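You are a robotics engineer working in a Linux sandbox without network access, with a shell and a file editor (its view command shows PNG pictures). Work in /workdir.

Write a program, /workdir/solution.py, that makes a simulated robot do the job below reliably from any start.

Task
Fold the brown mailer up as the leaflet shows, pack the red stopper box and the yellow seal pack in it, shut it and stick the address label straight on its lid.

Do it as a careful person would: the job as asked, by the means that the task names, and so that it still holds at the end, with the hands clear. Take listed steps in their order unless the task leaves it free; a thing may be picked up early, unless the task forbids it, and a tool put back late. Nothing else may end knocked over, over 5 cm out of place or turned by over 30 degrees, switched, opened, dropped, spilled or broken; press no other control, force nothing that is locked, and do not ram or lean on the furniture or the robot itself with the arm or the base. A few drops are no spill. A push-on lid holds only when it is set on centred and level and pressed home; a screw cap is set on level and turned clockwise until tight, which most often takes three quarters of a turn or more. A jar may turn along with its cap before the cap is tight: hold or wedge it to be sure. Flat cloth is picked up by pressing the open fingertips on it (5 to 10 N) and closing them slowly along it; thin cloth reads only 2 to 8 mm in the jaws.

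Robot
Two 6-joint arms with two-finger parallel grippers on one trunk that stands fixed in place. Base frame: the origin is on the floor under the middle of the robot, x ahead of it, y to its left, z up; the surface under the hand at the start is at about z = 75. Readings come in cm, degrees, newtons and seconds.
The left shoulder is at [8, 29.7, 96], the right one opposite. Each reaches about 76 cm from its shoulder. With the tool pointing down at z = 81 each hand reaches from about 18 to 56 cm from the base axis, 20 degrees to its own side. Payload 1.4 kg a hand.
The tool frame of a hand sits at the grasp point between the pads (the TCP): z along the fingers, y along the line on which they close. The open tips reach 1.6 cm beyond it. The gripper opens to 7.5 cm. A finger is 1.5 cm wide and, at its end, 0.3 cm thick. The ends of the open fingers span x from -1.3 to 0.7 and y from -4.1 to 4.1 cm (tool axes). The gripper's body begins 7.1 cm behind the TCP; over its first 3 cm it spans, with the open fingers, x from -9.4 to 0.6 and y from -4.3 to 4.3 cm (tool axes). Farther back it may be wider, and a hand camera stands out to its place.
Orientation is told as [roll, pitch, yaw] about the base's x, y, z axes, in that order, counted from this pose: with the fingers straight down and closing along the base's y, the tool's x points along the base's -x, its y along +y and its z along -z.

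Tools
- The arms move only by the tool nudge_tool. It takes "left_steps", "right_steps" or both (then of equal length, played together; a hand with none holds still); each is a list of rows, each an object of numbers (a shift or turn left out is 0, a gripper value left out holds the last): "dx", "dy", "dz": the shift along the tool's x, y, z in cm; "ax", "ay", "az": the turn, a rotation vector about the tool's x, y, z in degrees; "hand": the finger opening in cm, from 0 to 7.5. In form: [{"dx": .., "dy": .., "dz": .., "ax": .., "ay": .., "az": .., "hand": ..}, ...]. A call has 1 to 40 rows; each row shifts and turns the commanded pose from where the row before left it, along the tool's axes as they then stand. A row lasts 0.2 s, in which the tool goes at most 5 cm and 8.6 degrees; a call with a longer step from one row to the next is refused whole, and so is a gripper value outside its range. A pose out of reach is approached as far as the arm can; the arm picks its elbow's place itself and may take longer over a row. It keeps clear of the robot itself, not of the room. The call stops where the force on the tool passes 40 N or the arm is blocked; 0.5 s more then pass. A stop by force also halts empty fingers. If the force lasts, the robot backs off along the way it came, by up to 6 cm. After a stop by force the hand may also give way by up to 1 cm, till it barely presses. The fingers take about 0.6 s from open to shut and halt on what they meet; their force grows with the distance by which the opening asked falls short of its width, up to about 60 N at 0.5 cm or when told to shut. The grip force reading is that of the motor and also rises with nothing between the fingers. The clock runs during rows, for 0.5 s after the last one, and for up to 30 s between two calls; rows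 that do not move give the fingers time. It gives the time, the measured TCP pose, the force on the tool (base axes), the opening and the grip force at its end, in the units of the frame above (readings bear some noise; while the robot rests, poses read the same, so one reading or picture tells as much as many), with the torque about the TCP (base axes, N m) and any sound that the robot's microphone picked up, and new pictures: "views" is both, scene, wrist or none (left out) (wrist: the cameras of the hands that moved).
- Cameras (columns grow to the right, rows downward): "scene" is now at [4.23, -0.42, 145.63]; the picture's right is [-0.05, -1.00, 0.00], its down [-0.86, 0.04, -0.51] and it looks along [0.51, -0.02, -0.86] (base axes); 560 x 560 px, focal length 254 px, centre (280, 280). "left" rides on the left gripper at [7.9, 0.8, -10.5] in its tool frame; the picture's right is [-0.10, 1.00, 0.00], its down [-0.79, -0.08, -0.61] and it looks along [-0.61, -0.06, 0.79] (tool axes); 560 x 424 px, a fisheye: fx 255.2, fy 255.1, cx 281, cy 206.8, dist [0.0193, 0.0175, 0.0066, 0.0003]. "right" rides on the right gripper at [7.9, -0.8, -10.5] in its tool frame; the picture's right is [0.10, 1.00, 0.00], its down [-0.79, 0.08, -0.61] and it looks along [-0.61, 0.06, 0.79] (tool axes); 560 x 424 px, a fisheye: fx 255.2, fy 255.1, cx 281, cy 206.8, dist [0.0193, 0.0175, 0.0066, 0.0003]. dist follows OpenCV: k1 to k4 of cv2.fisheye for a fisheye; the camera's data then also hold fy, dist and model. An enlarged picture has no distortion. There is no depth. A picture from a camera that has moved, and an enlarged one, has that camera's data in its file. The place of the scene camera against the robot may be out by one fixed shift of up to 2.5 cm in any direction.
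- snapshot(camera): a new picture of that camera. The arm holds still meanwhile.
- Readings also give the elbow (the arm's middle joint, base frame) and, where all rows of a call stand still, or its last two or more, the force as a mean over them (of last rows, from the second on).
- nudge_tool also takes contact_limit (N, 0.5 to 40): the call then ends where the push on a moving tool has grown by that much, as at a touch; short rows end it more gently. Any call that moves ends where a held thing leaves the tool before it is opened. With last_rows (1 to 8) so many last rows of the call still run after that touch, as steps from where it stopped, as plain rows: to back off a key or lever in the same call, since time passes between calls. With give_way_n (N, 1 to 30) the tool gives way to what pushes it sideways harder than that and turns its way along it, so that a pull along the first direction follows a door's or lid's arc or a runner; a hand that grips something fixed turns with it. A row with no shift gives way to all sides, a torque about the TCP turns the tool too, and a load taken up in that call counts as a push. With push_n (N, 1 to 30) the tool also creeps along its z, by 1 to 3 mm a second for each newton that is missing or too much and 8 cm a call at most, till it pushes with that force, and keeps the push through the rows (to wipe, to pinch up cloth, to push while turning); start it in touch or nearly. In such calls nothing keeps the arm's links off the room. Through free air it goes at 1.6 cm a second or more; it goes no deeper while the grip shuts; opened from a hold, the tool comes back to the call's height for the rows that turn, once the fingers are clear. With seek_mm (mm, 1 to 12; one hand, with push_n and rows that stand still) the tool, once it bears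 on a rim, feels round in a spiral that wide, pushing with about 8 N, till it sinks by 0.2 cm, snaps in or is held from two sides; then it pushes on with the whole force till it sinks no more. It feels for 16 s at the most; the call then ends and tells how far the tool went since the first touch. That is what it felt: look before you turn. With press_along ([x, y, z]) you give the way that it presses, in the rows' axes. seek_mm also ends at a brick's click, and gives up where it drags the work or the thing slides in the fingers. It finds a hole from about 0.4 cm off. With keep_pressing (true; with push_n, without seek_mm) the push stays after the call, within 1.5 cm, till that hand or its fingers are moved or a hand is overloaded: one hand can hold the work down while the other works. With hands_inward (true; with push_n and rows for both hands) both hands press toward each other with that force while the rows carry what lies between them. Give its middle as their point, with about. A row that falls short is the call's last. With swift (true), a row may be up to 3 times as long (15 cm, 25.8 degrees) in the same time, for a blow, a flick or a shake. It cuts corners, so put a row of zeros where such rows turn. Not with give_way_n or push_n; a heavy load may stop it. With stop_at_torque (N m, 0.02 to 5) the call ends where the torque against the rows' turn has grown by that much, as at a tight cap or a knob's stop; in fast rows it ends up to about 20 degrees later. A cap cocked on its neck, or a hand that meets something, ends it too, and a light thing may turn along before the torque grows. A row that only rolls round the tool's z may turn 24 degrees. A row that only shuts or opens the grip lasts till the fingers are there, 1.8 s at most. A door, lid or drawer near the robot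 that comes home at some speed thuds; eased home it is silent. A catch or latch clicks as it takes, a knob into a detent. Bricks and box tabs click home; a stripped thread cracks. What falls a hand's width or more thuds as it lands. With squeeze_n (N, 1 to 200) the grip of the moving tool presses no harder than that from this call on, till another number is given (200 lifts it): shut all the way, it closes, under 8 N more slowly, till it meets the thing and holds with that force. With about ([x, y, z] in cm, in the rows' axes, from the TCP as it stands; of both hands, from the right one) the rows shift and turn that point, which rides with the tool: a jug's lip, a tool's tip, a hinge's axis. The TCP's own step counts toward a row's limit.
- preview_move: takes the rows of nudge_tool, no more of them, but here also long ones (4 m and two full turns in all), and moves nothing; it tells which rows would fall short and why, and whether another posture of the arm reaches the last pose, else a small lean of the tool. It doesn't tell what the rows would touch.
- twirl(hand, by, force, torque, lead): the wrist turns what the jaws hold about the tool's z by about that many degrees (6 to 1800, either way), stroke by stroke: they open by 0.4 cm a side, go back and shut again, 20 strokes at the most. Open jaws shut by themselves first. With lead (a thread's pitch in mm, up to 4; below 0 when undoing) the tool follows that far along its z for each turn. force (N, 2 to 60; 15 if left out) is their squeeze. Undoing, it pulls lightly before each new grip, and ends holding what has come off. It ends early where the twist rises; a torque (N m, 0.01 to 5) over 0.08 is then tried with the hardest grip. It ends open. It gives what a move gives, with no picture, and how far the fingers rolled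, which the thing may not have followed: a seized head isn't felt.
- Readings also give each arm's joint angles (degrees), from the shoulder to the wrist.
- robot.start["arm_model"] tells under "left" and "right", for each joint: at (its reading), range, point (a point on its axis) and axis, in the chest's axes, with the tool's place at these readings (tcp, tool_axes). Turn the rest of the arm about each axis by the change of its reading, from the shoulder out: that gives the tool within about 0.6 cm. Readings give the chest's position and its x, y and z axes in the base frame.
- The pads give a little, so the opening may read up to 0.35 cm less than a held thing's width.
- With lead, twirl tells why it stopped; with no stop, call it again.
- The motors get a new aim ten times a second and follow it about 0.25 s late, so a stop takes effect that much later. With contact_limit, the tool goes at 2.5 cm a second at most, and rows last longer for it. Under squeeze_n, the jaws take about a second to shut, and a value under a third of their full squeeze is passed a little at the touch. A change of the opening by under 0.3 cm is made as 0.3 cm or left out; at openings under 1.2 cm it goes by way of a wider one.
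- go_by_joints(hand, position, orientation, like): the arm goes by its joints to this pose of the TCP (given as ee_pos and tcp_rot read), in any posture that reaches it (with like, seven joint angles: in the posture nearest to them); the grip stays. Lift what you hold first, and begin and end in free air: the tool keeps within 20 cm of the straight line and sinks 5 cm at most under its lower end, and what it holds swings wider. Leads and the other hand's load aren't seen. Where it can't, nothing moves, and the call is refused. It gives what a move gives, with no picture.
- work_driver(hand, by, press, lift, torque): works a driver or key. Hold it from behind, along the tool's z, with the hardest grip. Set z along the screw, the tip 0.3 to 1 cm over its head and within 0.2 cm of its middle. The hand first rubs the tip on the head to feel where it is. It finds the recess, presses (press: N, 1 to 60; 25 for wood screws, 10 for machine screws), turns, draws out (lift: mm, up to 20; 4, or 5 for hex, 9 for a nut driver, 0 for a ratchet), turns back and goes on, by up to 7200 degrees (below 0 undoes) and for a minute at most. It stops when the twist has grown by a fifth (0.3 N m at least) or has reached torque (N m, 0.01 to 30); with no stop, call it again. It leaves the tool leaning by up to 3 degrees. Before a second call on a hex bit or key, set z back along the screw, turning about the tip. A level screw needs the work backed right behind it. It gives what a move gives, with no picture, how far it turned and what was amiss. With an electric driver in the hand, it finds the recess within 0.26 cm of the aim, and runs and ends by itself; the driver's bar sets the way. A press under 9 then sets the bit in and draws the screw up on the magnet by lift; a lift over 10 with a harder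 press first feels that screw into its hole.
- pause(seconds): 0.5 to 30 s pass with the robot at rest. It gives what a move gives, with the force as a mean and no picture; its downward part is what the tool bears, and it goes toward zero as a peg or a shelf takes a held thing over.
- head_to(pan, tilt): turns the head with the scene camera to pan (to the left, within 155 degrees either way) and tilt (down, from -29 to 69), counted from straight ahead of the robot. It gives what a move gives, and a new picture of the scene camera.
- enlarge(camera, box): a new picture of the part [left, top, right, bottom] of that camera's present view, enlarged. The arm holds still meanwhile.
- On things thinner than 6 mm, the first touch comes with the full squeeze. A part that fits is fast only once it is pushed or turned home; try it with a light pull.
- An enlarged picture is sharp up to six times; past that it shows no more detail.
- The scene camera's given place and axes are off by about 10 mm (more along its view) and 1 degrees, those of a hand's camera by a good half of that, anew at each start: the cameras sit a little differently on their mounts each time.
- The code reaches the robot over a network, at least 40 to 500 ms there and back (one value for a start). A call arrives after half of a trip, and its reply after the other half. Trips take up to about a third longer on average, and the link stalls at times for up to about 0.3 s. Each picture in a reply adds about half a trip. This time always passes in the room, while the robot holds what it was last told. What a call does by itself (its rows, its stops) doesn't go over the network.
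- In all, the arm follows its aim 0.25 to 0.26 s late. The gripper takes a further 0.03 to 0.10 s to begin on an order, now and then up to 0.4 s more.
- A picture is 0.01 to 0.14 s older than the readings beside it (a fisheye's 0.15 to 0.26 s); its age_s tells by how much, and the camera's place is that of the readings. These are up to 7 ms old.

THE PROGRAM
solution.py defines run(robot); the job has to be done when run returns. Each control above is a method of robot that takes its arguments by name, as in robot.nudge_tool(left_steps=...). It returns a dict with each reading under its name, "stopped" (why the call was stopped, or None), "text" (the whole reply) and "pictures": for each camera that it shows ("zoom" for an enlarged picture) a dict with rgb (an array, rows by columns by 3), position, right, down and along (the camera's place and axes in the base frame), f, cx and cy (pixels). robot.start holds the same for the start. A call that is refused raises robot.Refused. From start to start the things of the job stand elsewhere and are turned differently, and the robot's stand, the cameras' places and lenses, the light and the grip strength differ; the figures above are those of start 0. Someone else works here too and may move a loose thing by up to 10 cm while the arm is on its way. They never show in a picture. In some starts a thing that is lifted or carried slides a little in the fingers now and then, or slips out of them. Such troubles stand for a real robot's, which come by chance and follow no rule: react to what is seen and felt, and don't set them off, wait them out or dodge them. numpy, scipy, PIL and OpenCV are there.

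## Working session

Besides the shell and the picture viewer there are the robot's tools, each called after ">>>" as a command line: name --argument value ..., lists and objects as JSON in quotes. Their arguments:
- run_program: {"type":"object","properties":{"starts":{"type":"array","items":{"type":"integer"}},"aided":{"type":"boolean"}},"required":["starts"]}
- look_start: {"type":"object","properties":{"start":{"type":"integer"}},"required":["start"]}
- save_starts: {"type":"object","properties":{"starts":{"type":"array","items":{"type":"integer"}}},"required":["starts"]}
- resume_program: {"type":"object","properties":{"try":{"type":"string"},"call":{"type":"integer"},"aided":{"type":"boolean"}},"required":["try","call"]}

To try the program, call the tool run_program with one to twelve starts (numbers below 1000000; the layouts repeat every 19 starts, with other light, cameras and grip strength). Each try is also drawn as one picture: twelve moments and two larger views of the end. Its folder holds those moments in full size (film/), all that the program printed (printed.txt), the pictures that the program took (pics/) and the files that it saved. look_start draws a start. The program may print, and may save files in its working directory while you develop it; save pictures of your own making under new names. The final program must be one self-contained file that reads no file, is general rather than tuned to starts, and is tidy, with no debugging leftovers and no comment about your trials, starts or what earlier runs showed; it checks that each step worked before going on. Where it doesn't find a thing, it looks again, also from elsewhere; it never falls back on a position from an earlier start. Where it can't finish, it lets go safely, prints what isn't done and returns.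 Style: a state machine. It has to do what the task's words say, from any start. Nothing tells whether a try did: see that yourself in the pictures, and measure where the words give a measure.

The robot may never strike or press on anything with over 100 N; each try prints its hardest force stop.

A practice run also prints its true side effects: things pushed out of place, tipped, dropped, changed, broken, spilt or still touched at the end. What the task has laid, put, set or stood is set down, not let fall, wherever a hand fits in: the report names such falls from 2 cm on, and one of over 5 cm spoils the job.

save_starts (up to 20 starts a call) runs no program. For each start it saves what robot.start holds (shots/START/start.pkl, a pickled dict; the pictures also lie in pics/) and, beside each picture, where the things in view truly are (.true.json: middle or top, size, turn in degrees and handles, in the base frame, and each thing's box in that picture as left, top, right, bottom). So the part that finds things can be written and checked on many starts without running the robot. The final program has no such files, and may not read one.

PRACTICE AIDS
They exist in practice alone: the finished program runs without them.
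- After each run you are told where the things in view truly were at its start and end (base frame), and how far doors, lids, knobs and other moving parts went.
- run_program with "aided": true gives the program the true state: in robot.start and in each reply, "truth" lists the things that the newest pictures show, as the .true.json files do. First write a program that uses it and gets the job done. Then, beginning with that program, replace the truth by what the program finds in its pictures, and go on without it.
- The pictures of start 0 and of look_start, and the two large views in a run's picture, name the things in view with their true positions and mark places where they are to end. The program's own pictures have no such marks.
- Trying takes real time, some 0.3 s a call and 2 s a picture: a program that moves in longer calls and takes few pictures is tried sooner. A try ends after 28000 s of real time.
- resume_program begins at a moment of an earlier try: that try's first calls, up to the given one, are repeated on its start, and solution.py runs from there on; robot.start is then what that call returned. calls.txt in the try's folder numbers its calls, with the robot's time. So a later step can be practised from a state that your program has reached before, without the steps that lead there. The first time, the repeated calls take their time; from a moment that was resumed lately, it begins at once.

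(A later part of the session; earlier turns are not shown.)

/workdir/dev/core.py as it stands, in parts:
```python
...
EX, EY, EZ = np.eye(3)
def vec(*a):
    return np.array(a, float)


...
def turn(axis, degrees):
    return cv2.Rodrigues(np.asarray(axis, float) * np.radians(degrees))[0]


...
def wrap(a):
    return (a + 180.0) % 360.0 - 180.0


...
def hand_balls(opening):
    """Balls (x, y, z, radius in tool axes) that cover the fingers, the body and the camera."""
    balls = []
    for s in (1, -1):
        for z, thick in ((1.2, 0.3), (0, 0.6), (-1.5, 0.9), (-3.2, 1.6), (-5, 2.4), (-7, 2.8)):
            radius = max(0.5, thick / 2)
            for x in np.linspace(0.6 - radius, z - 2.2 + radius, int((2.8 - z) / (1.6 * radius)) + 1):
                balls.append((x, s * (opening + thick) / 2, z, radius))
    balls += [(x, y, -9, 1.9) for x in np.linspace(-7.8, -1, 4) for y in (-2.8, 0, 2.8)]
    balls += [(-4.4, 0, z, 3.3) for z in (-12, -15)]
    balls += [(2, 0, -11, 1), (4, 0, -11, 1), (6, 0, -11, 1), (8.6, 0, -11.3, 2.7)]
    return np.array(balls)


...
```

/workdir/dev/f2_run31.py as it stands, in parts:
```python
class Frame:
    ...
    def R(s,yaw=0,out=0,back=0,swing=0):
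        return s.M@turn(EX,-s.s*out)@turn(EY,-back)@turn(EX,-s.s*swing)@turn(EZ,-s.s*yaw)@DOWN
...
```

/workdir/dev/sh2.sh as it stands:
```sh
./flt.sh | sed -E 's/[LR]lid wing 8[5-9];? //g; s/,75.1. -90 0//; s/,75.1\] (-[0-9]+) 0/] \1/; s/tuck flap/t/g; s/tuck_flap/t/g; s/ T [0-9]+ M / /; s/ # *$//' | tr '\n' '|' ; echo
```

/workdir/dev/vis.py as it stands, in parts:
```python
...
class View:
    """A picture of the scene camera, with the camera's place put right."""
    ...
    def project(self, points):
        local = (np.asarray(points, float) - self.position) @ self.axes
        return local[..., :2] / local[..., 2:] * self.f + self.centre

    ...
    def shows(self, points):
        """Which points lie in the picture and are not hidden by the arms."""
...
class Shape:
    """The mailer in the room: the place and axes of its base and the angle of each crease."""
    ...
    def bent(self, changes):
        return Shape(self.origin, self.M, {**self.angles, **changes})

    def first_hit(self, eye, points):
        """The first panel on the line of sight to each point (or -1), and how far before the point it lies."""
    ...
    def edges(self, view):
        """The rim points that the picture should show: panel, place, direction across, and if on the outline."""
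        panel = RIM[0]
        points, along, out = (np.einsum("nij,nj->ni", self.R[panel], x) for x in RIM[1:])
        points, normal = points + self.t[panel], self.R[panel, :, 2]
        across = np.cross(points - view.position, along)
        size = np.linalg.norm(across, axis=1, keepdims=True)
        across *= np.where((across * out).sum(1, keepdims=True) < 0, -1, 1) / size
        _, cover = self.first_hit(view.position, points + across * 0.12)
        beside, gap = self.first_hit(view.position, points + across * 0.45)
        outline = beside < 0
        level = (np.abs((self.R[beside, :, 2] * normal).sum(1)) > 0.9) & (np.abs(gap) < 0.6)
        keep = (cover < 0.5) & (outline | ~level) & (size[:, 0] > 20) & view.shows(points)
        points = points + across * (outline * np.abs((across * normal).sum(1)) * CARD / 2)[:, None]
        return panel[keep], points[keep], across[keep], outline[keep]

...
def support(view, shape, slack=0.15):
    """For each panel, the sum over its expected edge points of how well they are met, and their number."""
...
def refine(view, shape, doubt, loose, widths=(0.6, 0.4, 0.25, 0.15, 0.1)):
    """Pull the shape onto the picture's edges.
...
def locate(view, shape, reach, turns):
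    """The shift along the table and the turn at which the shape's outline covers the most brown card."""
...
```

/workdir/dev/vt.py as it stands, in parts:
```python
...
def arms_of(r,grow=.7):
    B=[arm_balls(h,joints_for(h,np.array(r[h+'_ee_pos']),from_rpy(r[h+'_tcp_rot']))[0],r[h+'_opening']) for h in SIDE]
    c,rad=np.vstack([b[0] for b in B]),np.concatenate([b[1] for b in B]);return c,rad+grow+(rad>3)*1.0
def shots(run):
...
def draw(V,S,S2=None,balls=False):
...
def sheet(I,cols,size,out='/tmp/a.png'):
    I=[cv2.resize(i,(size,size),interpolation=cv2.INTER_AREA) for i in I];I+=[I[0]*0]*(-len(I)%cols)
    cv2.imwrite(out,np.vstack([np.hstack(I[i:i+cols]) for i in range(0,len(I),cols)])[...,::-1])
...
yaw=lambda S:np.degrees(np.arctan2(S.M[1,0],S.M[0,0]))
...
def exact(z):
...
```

View /tmp/a.png

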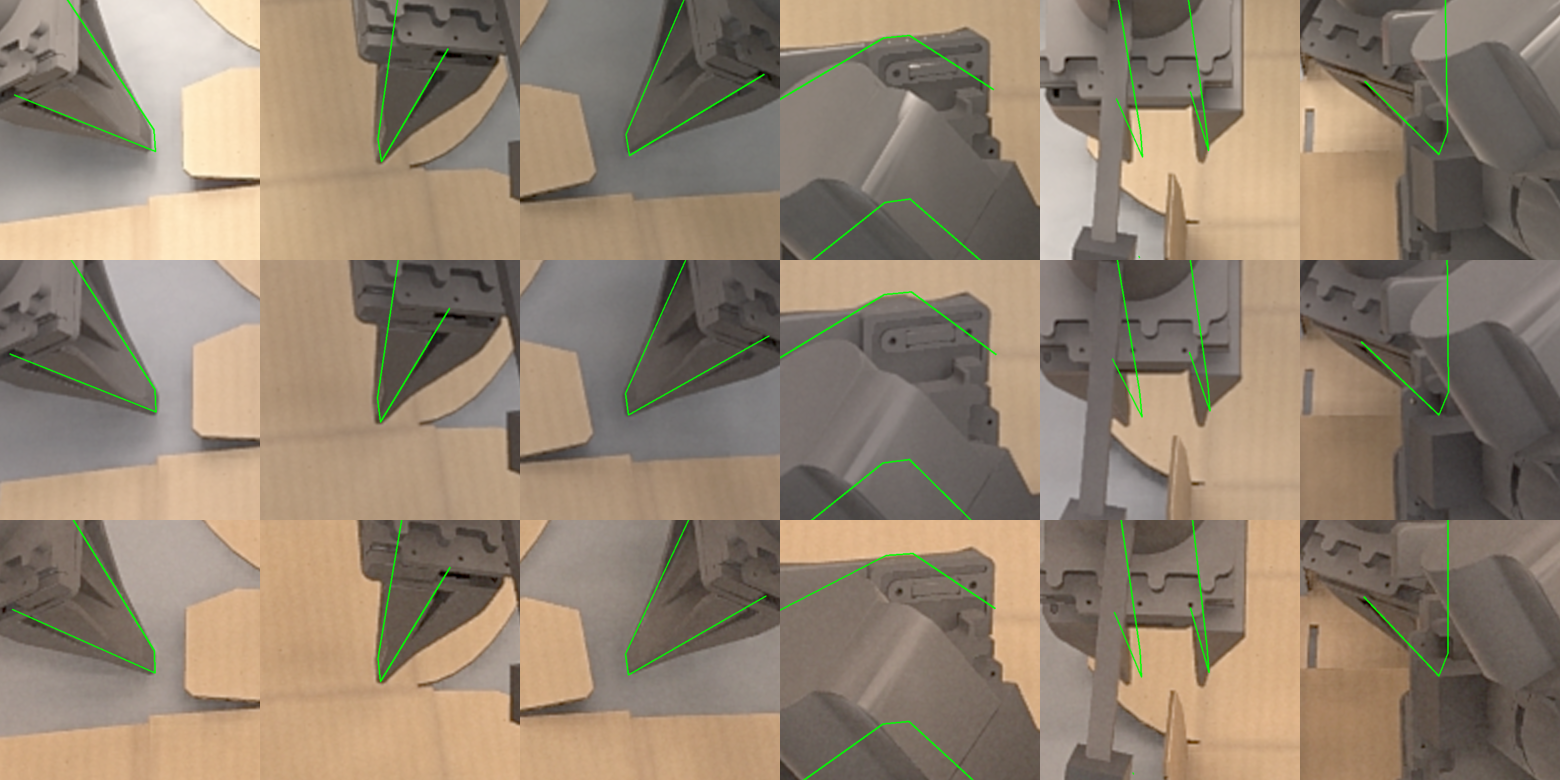

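```bash
cd /workdir/dev; cat >> vis.py <<'E'


def agreement(view, shape):
    met, count = support(view, shape).sum(1)
    return met - 0.3 * count


def fit(view, shape, ranges, reach=5):
    """The shape that suits the picture best: near the given one, with some creases free within ranges."""
    steady = {name: 1.5 for name, angle in shape.angles.items() if abs(angle) > 8}
    on_table = (1.5, 1.5, 0, 0, 0, 4)
    unsure = {**steady, **{name: (high - low) / 4 for name, (low, high) in ranges.items()}}
    starts = (shape, locate(view, shape, reach, range(-3 * reach, 3 * reach + 1, 3))[1])
    results = []
    for guess in starts:
        if results and np.linalg.norm(guess.origin - results[0][1].origin) < 0.5:
            break
        guess = Shape(*(lambda s: (s.origin, s.M))(refine(view, guess, on_table, unsure)[0]), shape.angles)
        for name, (low, high) in list(ranges.items()) * min(2, len(ranges)):
            trials = [guess.bent({name: angle}) for angle in np.arange(low, high + 1, 2.5)]
            guess = max(trials, key=lambda s: agreement(view, s) - abs(s.angles[name] - shape.angles.get(name, 0)) / 20)
        guess, doubt = refine(view, guess, on_table, {**steady, **dict.fromkeys(ranges, 4)}, (0.25, 0.15, 0.1))
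        results.append((agreement(view, guess), guess, doubt))
    return max(results, key=lambda result: result[0])
E
cat > vtest.py <<'E'
from vt import *
FX=pickle.load(open('/tmp/fx.pkl','rb'));rng=np.random.default_rng(0);run=sys.argv[1];Z=shots(run);fix,tint=FX[run];I=[];last={}
sh=lambda n:n.replace('left ','L').replace('right ','R').replace('front ','f').replace('back ','b').replace(' wall','').replace('lid wing','wing').replace(' flap','')
sel=eval(sys.argv[2]) if len(sys.argv)>2 else None
for z in Z:
    T=exact(z);ch=[n for n,a in T.angles.items() if abs(a-last.get(n,0))>4];last=T.angles
    if z['tilt']>0 or len(ch)>3 or (sel and z['i'] not in sel): continue
    V=View(z['pic'],fix,arms_of(z['r']),tint);A={n:a+(rng.normal(0,6) if n in ch else rng.normal(0,1)*(a>8)) for n,a in T.angles.items()}
    S0=Shape(T.origin+np.r_[rng.normal(0,1,2),0],turn(EZ,rng.normal(0,3))@T.M,A);t=time.time()
    sc,S,d=fit(V,S0,{n:(A[n]-25,A[n]+25) for n in ch});m,c=support(V,S).sum(1);e=S.origin-T.origin;ey=wrap(yaw(S)-yaw(T))
    bad=np.linalg.norm(e)>.25 or abs(ey)>1
    if bad or ch: print(z['i'],('POSE %.1f %.1f %.1f (%.2f %d)'%(e[0],e[1],ey,m/max(c,1),c) if bad else ''),*['%s%.0f:%+.0f'%(sh(n),T.angles[n],S.angles[n]-T.angles[n]) for n in ch],end=' | ')
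    if sel: I.append(draw(V,S,T))
print('t',round(time.time()-t,1))
if sel: sheet(I,3,520)
E
(python vtest.py 028_start28; python vtest.py 031_start28) > /tmp/v1.txt 2>&1 & python vtest.py 028_start47 > /tmp/v2.txt 2>&1; wait; cat /tmp/v1.txt /tmp/v2.txt
```

```text
9  Lbear15:-1 | 11  Lbear172:+4 | 14  Lbear90:+1 | 21  Rbear15:+1 Lbear84:+8 | 23  Rbear172:+6 | 26  Rbear90:+1 | 31  Lbear92:+7 | 43  fwall21:-1 | 45  fwall131:-4 | 47  Rfear-64:-10 fwall158:-12 Lfear-64:+3 | 49  Rfear-34:-1 fwall86:+0 Lfear-34:-0 | 60  fwall90:+1 Lfear16:-18 | 62  Lfear160:+20 | 64  fwall86:+0 Lfear85:+9 | 71  Rfear11:-13 | 73  Rfear159:+22 | 75  Rfear83:-6 | 78  bwall37:-2 | 86  bwall86:+1 | 98  Linner108:+11 Lwall top72:-10 | 102  Linner102:+1 Lwall top78:-2 | 104  Linner96:-5 Lwall top84:+8 | 106  Linner88:-15 Lwall top91:+4 | 141 POSE -1.7 0.2 -3.8 (0.90 42) | 142 POSE -1.0 0.0 -2.8 (0.90 42) | 143 POSE -0.6 -0.1 -1.7 (0.91 42) | 148 POSE -1.5 0.0 -3.0 (0.87 42) | 150 POSE -0.4 -0.2 -1.0 (0.94 41) | 157 POSE -0.3 -0.3 0.1 (0.97 74) | 165 POSE -0.1 -0.3 0.3 (0.98 78) | 171 POSE 0.1 -0.3 0.1 (0.81 249) | 175 POSE 0.1 -0.3 0.2 (0.79 494) | 178 POSE -0.5 -0.2 -0.5 (0.80 174) | 179 POSE -0.5 -0.2 -0.5 (0.81 173) | 187 POSE -0.2 -0.3 0.3 (0.87 141) | 190 POSE 0.1 -0.3 0.4 (0.77 628) | 206  Rwing20:+0 Lwing15:-2 | 208  Rwing92:+6 Lwing92:+0 tuck-13:+14 | 210 POSE 0.4 -0.6 4.6 (0.30 311) | 213  Rwing81:+6 Lwing82:+8 | 218  lid22:+6 | 221 POSE 0.1 -0.3 0.2 (0.72 458) tuck0:+1 | 223  tuck9:+1 | 225 POSE 0.1 -0.2 0.2 (0.75 390) tuck16:-0 | 227  tuck2:+1 | t 0.5
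7 POSE 0.1 -0.3 0.2 (0.73 617) Lwing15:-0 Rwing20:+0 | 9  Lwing91:+0 tuck-13:+10 Rwing93:-13 | 11  lid47:+1 | 22  lid42:+5 tuck-1:-15 Rwing88:+28 | 24  lid67:-1 | 26  lid45:+7 | 32 POSE -4.2 -2.5 -8.5 (0.00 0) | 34  tuck34:+16 | 36 POSE 0.1 -0.2 0.3 (0.70 493) tuck14:+2 | 39  tuck44:-2 | 41  tuck67:+20 | 43  tuck100:-6 | 45  tuck50:+2 | 48  tuck122:-2 | 50  tuck131:+2 | 52  lid49:+9 | 54 POSE 0.3 -0.4 -1.3 (0.29 46) lid60:+8 tuck125:-7 | 60  lid75:+15 tuck101:-13 | 62  lid91:-1 tuck88:-1 | t 0.2
9  Lbear15:+1 | 11  Lbear172:-4 | 14  Lbear91:+1 | 21  Lbear85:+10 Rbear14:+1 | 23  Rbear172:-2 | 26  Rbear91:+1 | 31  Lbear92:-0 | 43  fwall23:-1 | 45  fwall131:-2 | 47  Rfear-69:+5 fwall159:-11 Lfear-69:+1 | 49  Rfear-36:-2 fwall87:+0 Lfear-36:-1 | 60  fwall90:-0 Lfear16:-18 | 62  Lfear160:+20 | 64  fwall87:-0 Lfear85:+9 | 75  Rfear83:-4 | 78  bwall38:-1 | 86  bwall86:+1 | 98  Linner108:-2 Lwall top72:-2 | 102  Linner99:-0 Lwall top81:-5 | 140  Rwing20:+9 Lwing15:+9 | 147  Rwing86:+8 | 153  lid29:+4 tuck1:-9 | 156  lid41:+4 tuck7:-9 | 158  lid55:+2 | 160  lid62:+1 | 162  lid41:-3 tuck2:+18 | 167  lid56:-1 | 173  lid79:-0 | 176 POSE -0.3 0.0 0.4 (0.77 312) lid88:+0 | 178 POSE -0.3 0.0 0.3 (0.77 307) | 181  lid71:-2 | 188 POSE 0.6 -1.8 3.1 (0.00 0) | 191 POSE -1.2 -1.1 0.9 (0.00 0) | 193 POSE 0.6 -1.0 0.9 (0.00 0) | 196 POSE 0.6 -2.5 -1.0 (0.00 0) | 204  lid77:-0 | 207  lid82:-0 | 211  lid87:-7 | 216  lid71:-1 | t 1.0
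```

```bash
cd /workdir/dev; python - <<'E'
from vt import *
FX=pickle.load(open('/tmp/fx.pkl','rb'));I=[]
for run,i,c in (('028_start28',31,(9,9,3)),('028_start28',64,(-4,9,3)),('028_start28',75,(-4,-9,3)),('028_start28',190,(0,0,5)),('028_start28',141,(0,0,4)),('031_start28',26,(0,0,8))):
    z=[z for z in shots(run) if z['i']==i][0];fix,tint=FX[run];V=View(z['pic'],fix,arms_of(z['r']),tint);T=exact(z)
    im=cv2.resize(V.rgb,None,fx=4,fy=4,interpolation=cv2.INTER_CUBIC);_,p,a,o=T.edges(V)
    for q,k in zip(V.project(p),o): cv2.circle(im,tuple(np.round(q*4+1.5).astype(int)),2 if c[1] else 4,(0,255,0) if k else (0,0,255),-1)
    n=700 if c[1] else 1300 if i!=141 else 2200;q=V.project(T.origin+T.M@vec(*c))*4;I.append(cv2.getRectSubPix(im,(n,n),(float(q[0]),float(q[1]))))
sheet(I,3,520)
E
```

```text
(no output)
```

View /tmp/a.png

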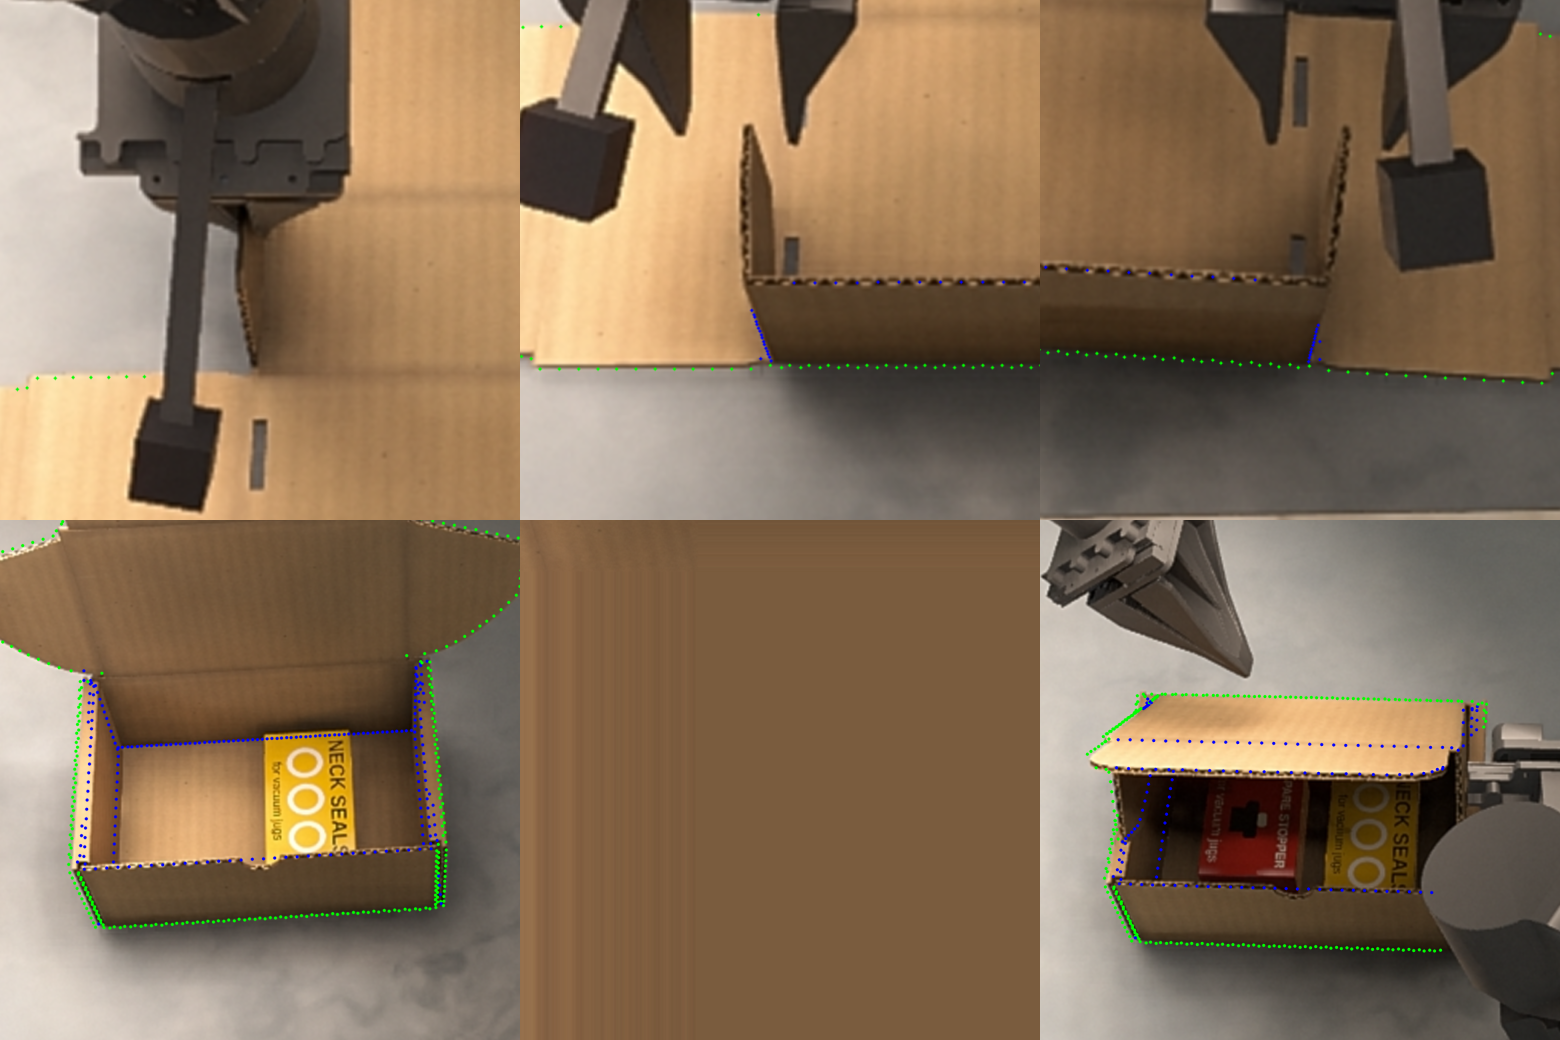

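```bash
cd /workdir/dev; python - <<'E'
s=open('vis.py').read()
s=s.replace('''        _, cover = self.first_hit(view.position, points + across * 0.12)
        beside, gap = self.first_hit(view.position, points + across * 0.45)
        outline = beside < 0
        level = (np.abs((self.R[beside, :, 2] * normal).sum(1)) > 0.9) & (np.abs(gap) < 0.6)
        keep = (cover < 0.5) & (outline | ~level) & (size[:, 0] > 20) & view.shows(points)
''','''        next_to, cover = self.first_hit(view.position, points + across * 0.1)
        beside, gap = self.first_hit(view.position, points + across * 0.45)
        outline = beside < 0
        level = (np.abs((self.R[beside, :, 2] * normal).sum(1)) > 0.9) & (np.abs(gap) < 0.6)
        spread = size[:, 0] / np.linalg.norm(points - view.position, axis=1)
        keep = np.where(outline, next_to < 0, ~level & (cover < 0.5) & (gap < 0.5))
        keep &= (np.arange(len(points)) * 0.618 % 1 < spread) & view.shows(points)
''')
open('vis.py','w').write(s)
s=open('vt.py').read()
s=s.replace('grow=.7','grow=.3').replace('(rad>3)*1.0','(rad>3)*.8')
open('vt.py','w').write(s)
s=open('core.py').read()
s=s.replace('(8.6, 0, -11.3, 2.7)]','(8.8, 0, -11.6, 2.6)]')
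open('core.py','w').write(s)
E
(python vtest.py 028_start28; python vtest.py 031_start28) > /tmp/v1.txt 2>&1 & python vtest.py 028_start47 > /tmp/v2.txt 2>&1; wait; cat /tmp/v1.txt /tmp/v2.txt; python vtest.py 031_start28 "(22,26,34,36,45,50)"
```

```text
9  Lbear15:-1 | 11  Lbear172:+6 | 14  Lbear90:+0 | 21  Rbear15:+1 Lbear84:+8 | 23  Rbear172:+6 | 26  Rbear90:+1 | 31  Lbear92:+7 | 43  fwall21:-1 | 45  fwall131:-1 | 47  Rfear-64:-10 fwall158:+1 Lfear-64:+11 | 49  Rfear-34:-1 fwall86:+0 Lfear-34:-1 | 60  fwall90:+0 Lfear16:-1 | 62  Lfear160:+21 | 64  fwall86:+0 Lfear85:+6 | 71  Rfear11:+0 | 73  Rfear159:+23 | 75  Rfear83:-6 | 78  bwall37:-1 | 86  bwall86:+1 | 98  Linner108:+7 Lwall top72:-10 | 102  Linner102:+1 Lwall top78:-2 | 104  Linner96:-10 Lwall top84:+8 | 106  Linner88:-10 Lwall top91:+4 | 141 POSE -1.7 0.1 -3.6 (0.92 36) | 142 POSE -1.1 -0.0 -2.6 (0.92 36) | 143 POSE -0.6 -0.1 -1.6 (0.92 35) | 148 POSE -1.5 -0.0 -2.8 (0.88 36) | 150 POSE -0.4 -0.2 -0.9 (0.92 34) | 157 POSE -0.3 -0.3 0.1 (0.97 63) | 165 POSE -0.1 -0.3 0.3 (0.99 66) | 178 POSE -0.2 -0.3 0.3 (0.86 121) | 179 POSE -0.1 -0.3 0.3 (0.85 124) | 187 POSE -0.2 -0.3 0.3 (0.87 111) | 190 POSE 0.1 -0.3 0.3 (0.79 461) | 196 POSE 0.1 -0.3 -0.2 (0.80 127) | 206  Rwing20:+0 Lwing15:-1 | 208  Rwing92:-11 Lwing92:-1 tuck-13:+15 | 210 POSE 0.2 -0.4 2.1 (0.29 254) | 213  Rwing81:+6 Lwing82:+8 | 218  lid22:+6 | 221  tuck0:+3 | 223  tuck9:-1 | 225  tuck16:-0 | 227  tuck2:+5 | t 0.4
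7  Lwing15:-1 Rwing20:+2 | 9  Lwing91:+0 tuck-13:+10 Rwing93:-0 | 11  lid47:+1 | 22  lid42:+5 tuck-1:-15 Rwing88:+27 | 24  lid67:-1 | 26  lid45:-1 | 32 POSE 0.3 -0.8 16.3 (0.00 5) | 34  tuck34:+22 | 36  tuck14:+1 | 39  tuck44:-2 | 41  tuck67:+20 | 43 POSE 0.1 -0.2 -0.1 (0.76 184) tuck100:-11 | 45  tuck50:-4 | 48  tuck122:-12 | 50  tuck131:+2 | 52 POSE 0.0 -0.3 -0.3 (0.92 75) lid49:+9 | 54 POSE 0.2 -0.1 -0.5 (0.61 94) lid60:-0 tuck125:-7 | 60  lid75:+14 tuck101:-13 | 62  lid91:-1 tuck88:-1 | t 0.3
9  Lbear15:-0 | 11  Lbear172:+0 | 14  Lbear91:+1 | 21  Lbear85:+10 Rbear14:+1 | 23  Rbear172:-2 | 26  Rbear91:+1 | 31  Lbear92:-0 | 43  fwall23:-1 | 45  fwall131:-0 | 47  Rfear-69:+5 fwall159:-12 Lfear-69:+8 | 49  Rfear-36:-2 fwall87:+0 Lfear-36:-1 | 60  fwall90:-0 Lfear16:+1 | 62  Lfear160:+21 | 64  fwall87:-0 Lfear85:+5 | 75  Rfear83:-4 | 78  bwall38:-1 | 86  bwall86:+1 | 98  Linner108:-2 Lwall top72:-2 | 102  Linner99:-6 Lwall top81:+2 | 140  Rwing20:+8 Lwing15:+7 | 147  Rwing86:+9 | 153  lid29:+4 tuck1:-9 | 156  lid41:+2 tuck7:-7 | 158  lid55:+2 | 160  lid62:+11 | 162  lid41:+5 tuck2:-9 | 167  lid56:-1 | 173  lid79:-0 | 176  lid88:+1 | 181  lid71:-2 | 188 POSE 0.6 -1.8 3.1 (0.00 0) | 191 POSE -1.2 -1.1 0.9 (0.00 0) | 193 POSE 0.6 -1.0 0.9 (0.00 0) | 196 POSE 0.6 -2.5 -1.0 (0.00 0) | 204  lid77:-1 | 207  lid82:-1 | 211  lid87:+4 | 216  lid71:-1 | t 0.8
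22  lid42:+4 tuck-1:-12 Rwing88:-22 | 26  lid45:+0 | 34  tuck34:-3 | 36  tuck14:+2 | 45  tuck50:-10 | 50  tuck131:+2 | t 0.4
```

View /tmp/a.png

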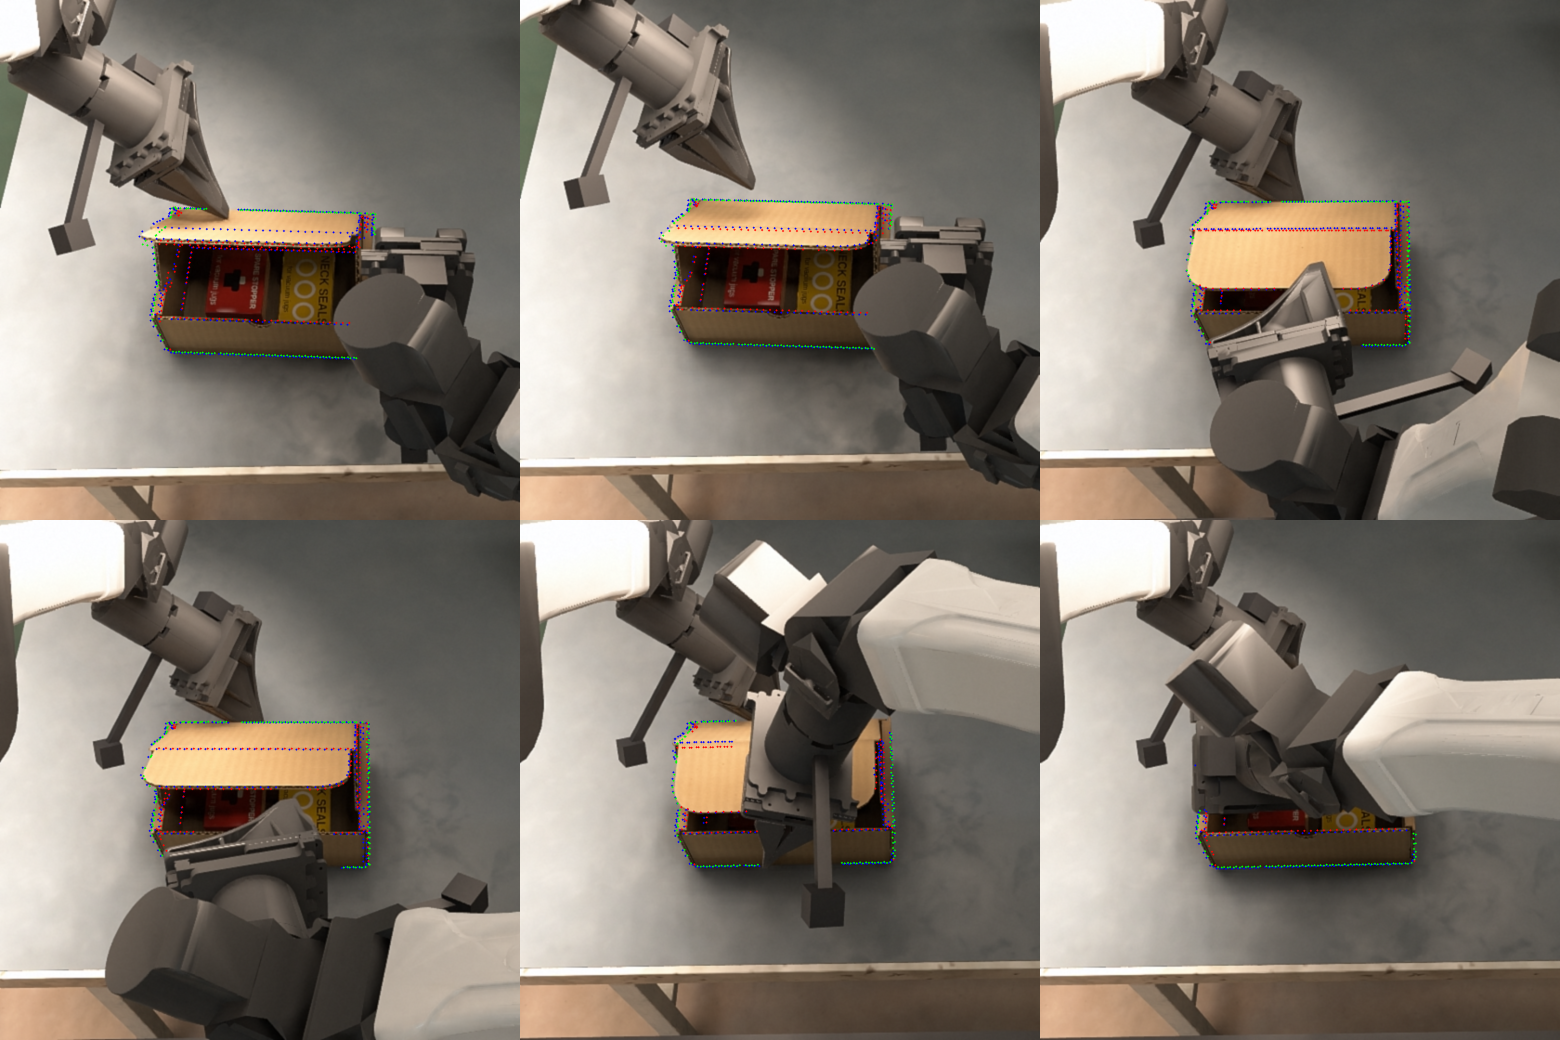

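```bash
cd /workdir/dev; cat lay.py top.py; python top.py; python - <<'E'
import json,glob
T=json.load(open('/workdir/shots/5/pics/000_scene.true.json'));T=T if type(T)==list else T['things']
print([(t['name'],t['centre'],t.get('size'),t.get('yaw')) for t in T if 'mailer' not in t['name']])
E
```

```text
import json,glob,numpy as np
def layouts():
    out={}
    for s in range(19):
        T={}
        for f in glob.glob('/workdir/shots/%d/pics/*.true.json'%s):
            t=json.load(open(f));t=t if type(t)==list else t.get('things',t)
            for x in t: T[x['name']]=x
        out[s]=T
    return out
import pickle,json,glob,sys
from sim import *
def outline(c,a):
    M=turn(EZ,a)[:2,:2];return [np.array(o)@M.T+c for o in [rect(-6.15,6.15,-9.83,9.83)]+[p[3] for p in P.values()]]
ims=[];K=3.3
for s in range(19):
    st=pickle.load(open('../shots/%d/start.pkl'%s,'rb'));c=st['pictures']['scene']
    X,Y=np.meshgrid(100-np.arange(int(95*K))/K,62-np.arange(int(122*K))/K,indexing='ij');d=np.stack([X,Y,X*0+75],-1)-c['position']
    im=cv2.remap(c['rgb'],(c['cx']+c['f']*(d@c['right'])/(d@c['along'])).astype('f'),(c['cy']+c['f']*(d@c['down'])/(d@c['along'])).astype('f'),1)
    px=lambda o:np.int32([((62-y)*K,(100-x)*K) for x,y in o])
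    t=json.load(open('../shots/%d/pics/000_scene.true.json'%s));t=t if isinstance(t,list) else t['things']
    for x in t:
        if x['name']=='brown mailer':
            for o in outline(vec(*x['centre'][:2]),x['yaw']+90): cv2.polylines(im,[px(o)],True,(255,255,0))
        elif x['name'] in('red stopper box','yellow seal pack','address label'):
            a,b=x['size'][:2];cv2.polylines(im,[px(np.array(rect(-a/2,a/2,-b/2,b/2))@turn(EZ,x['yaw'])[:2,:2].T+x['centre'][:2])],True,(0,255,255))
    cv2.drawMarker(im,tuple(map(int,px([(38,0)])[0])),(0,0,255));cv2.putText(im,str(s),(5,20),0,.7,(255,0,0),2);ims.append(im)
ims.append(ims[0]*0)
cv2.imwrite('/tmp/a.png',np.vstack([np.hstack(ims[i:i+5]) for i in range(0,20,5)])[:,:,::-1])
[('red stopper box', [47.2, 12.9, 76.4], [7.5, 5.6, 2.8], -14.0), ('yellow seal pack', [35.5, 28.3, 75.9], [9.5, 5.2, 1.8], -163.0), ('address label', [40.5, -40.8, 82.5], [6.0, 8.5, 0.0], -73.0)]
```

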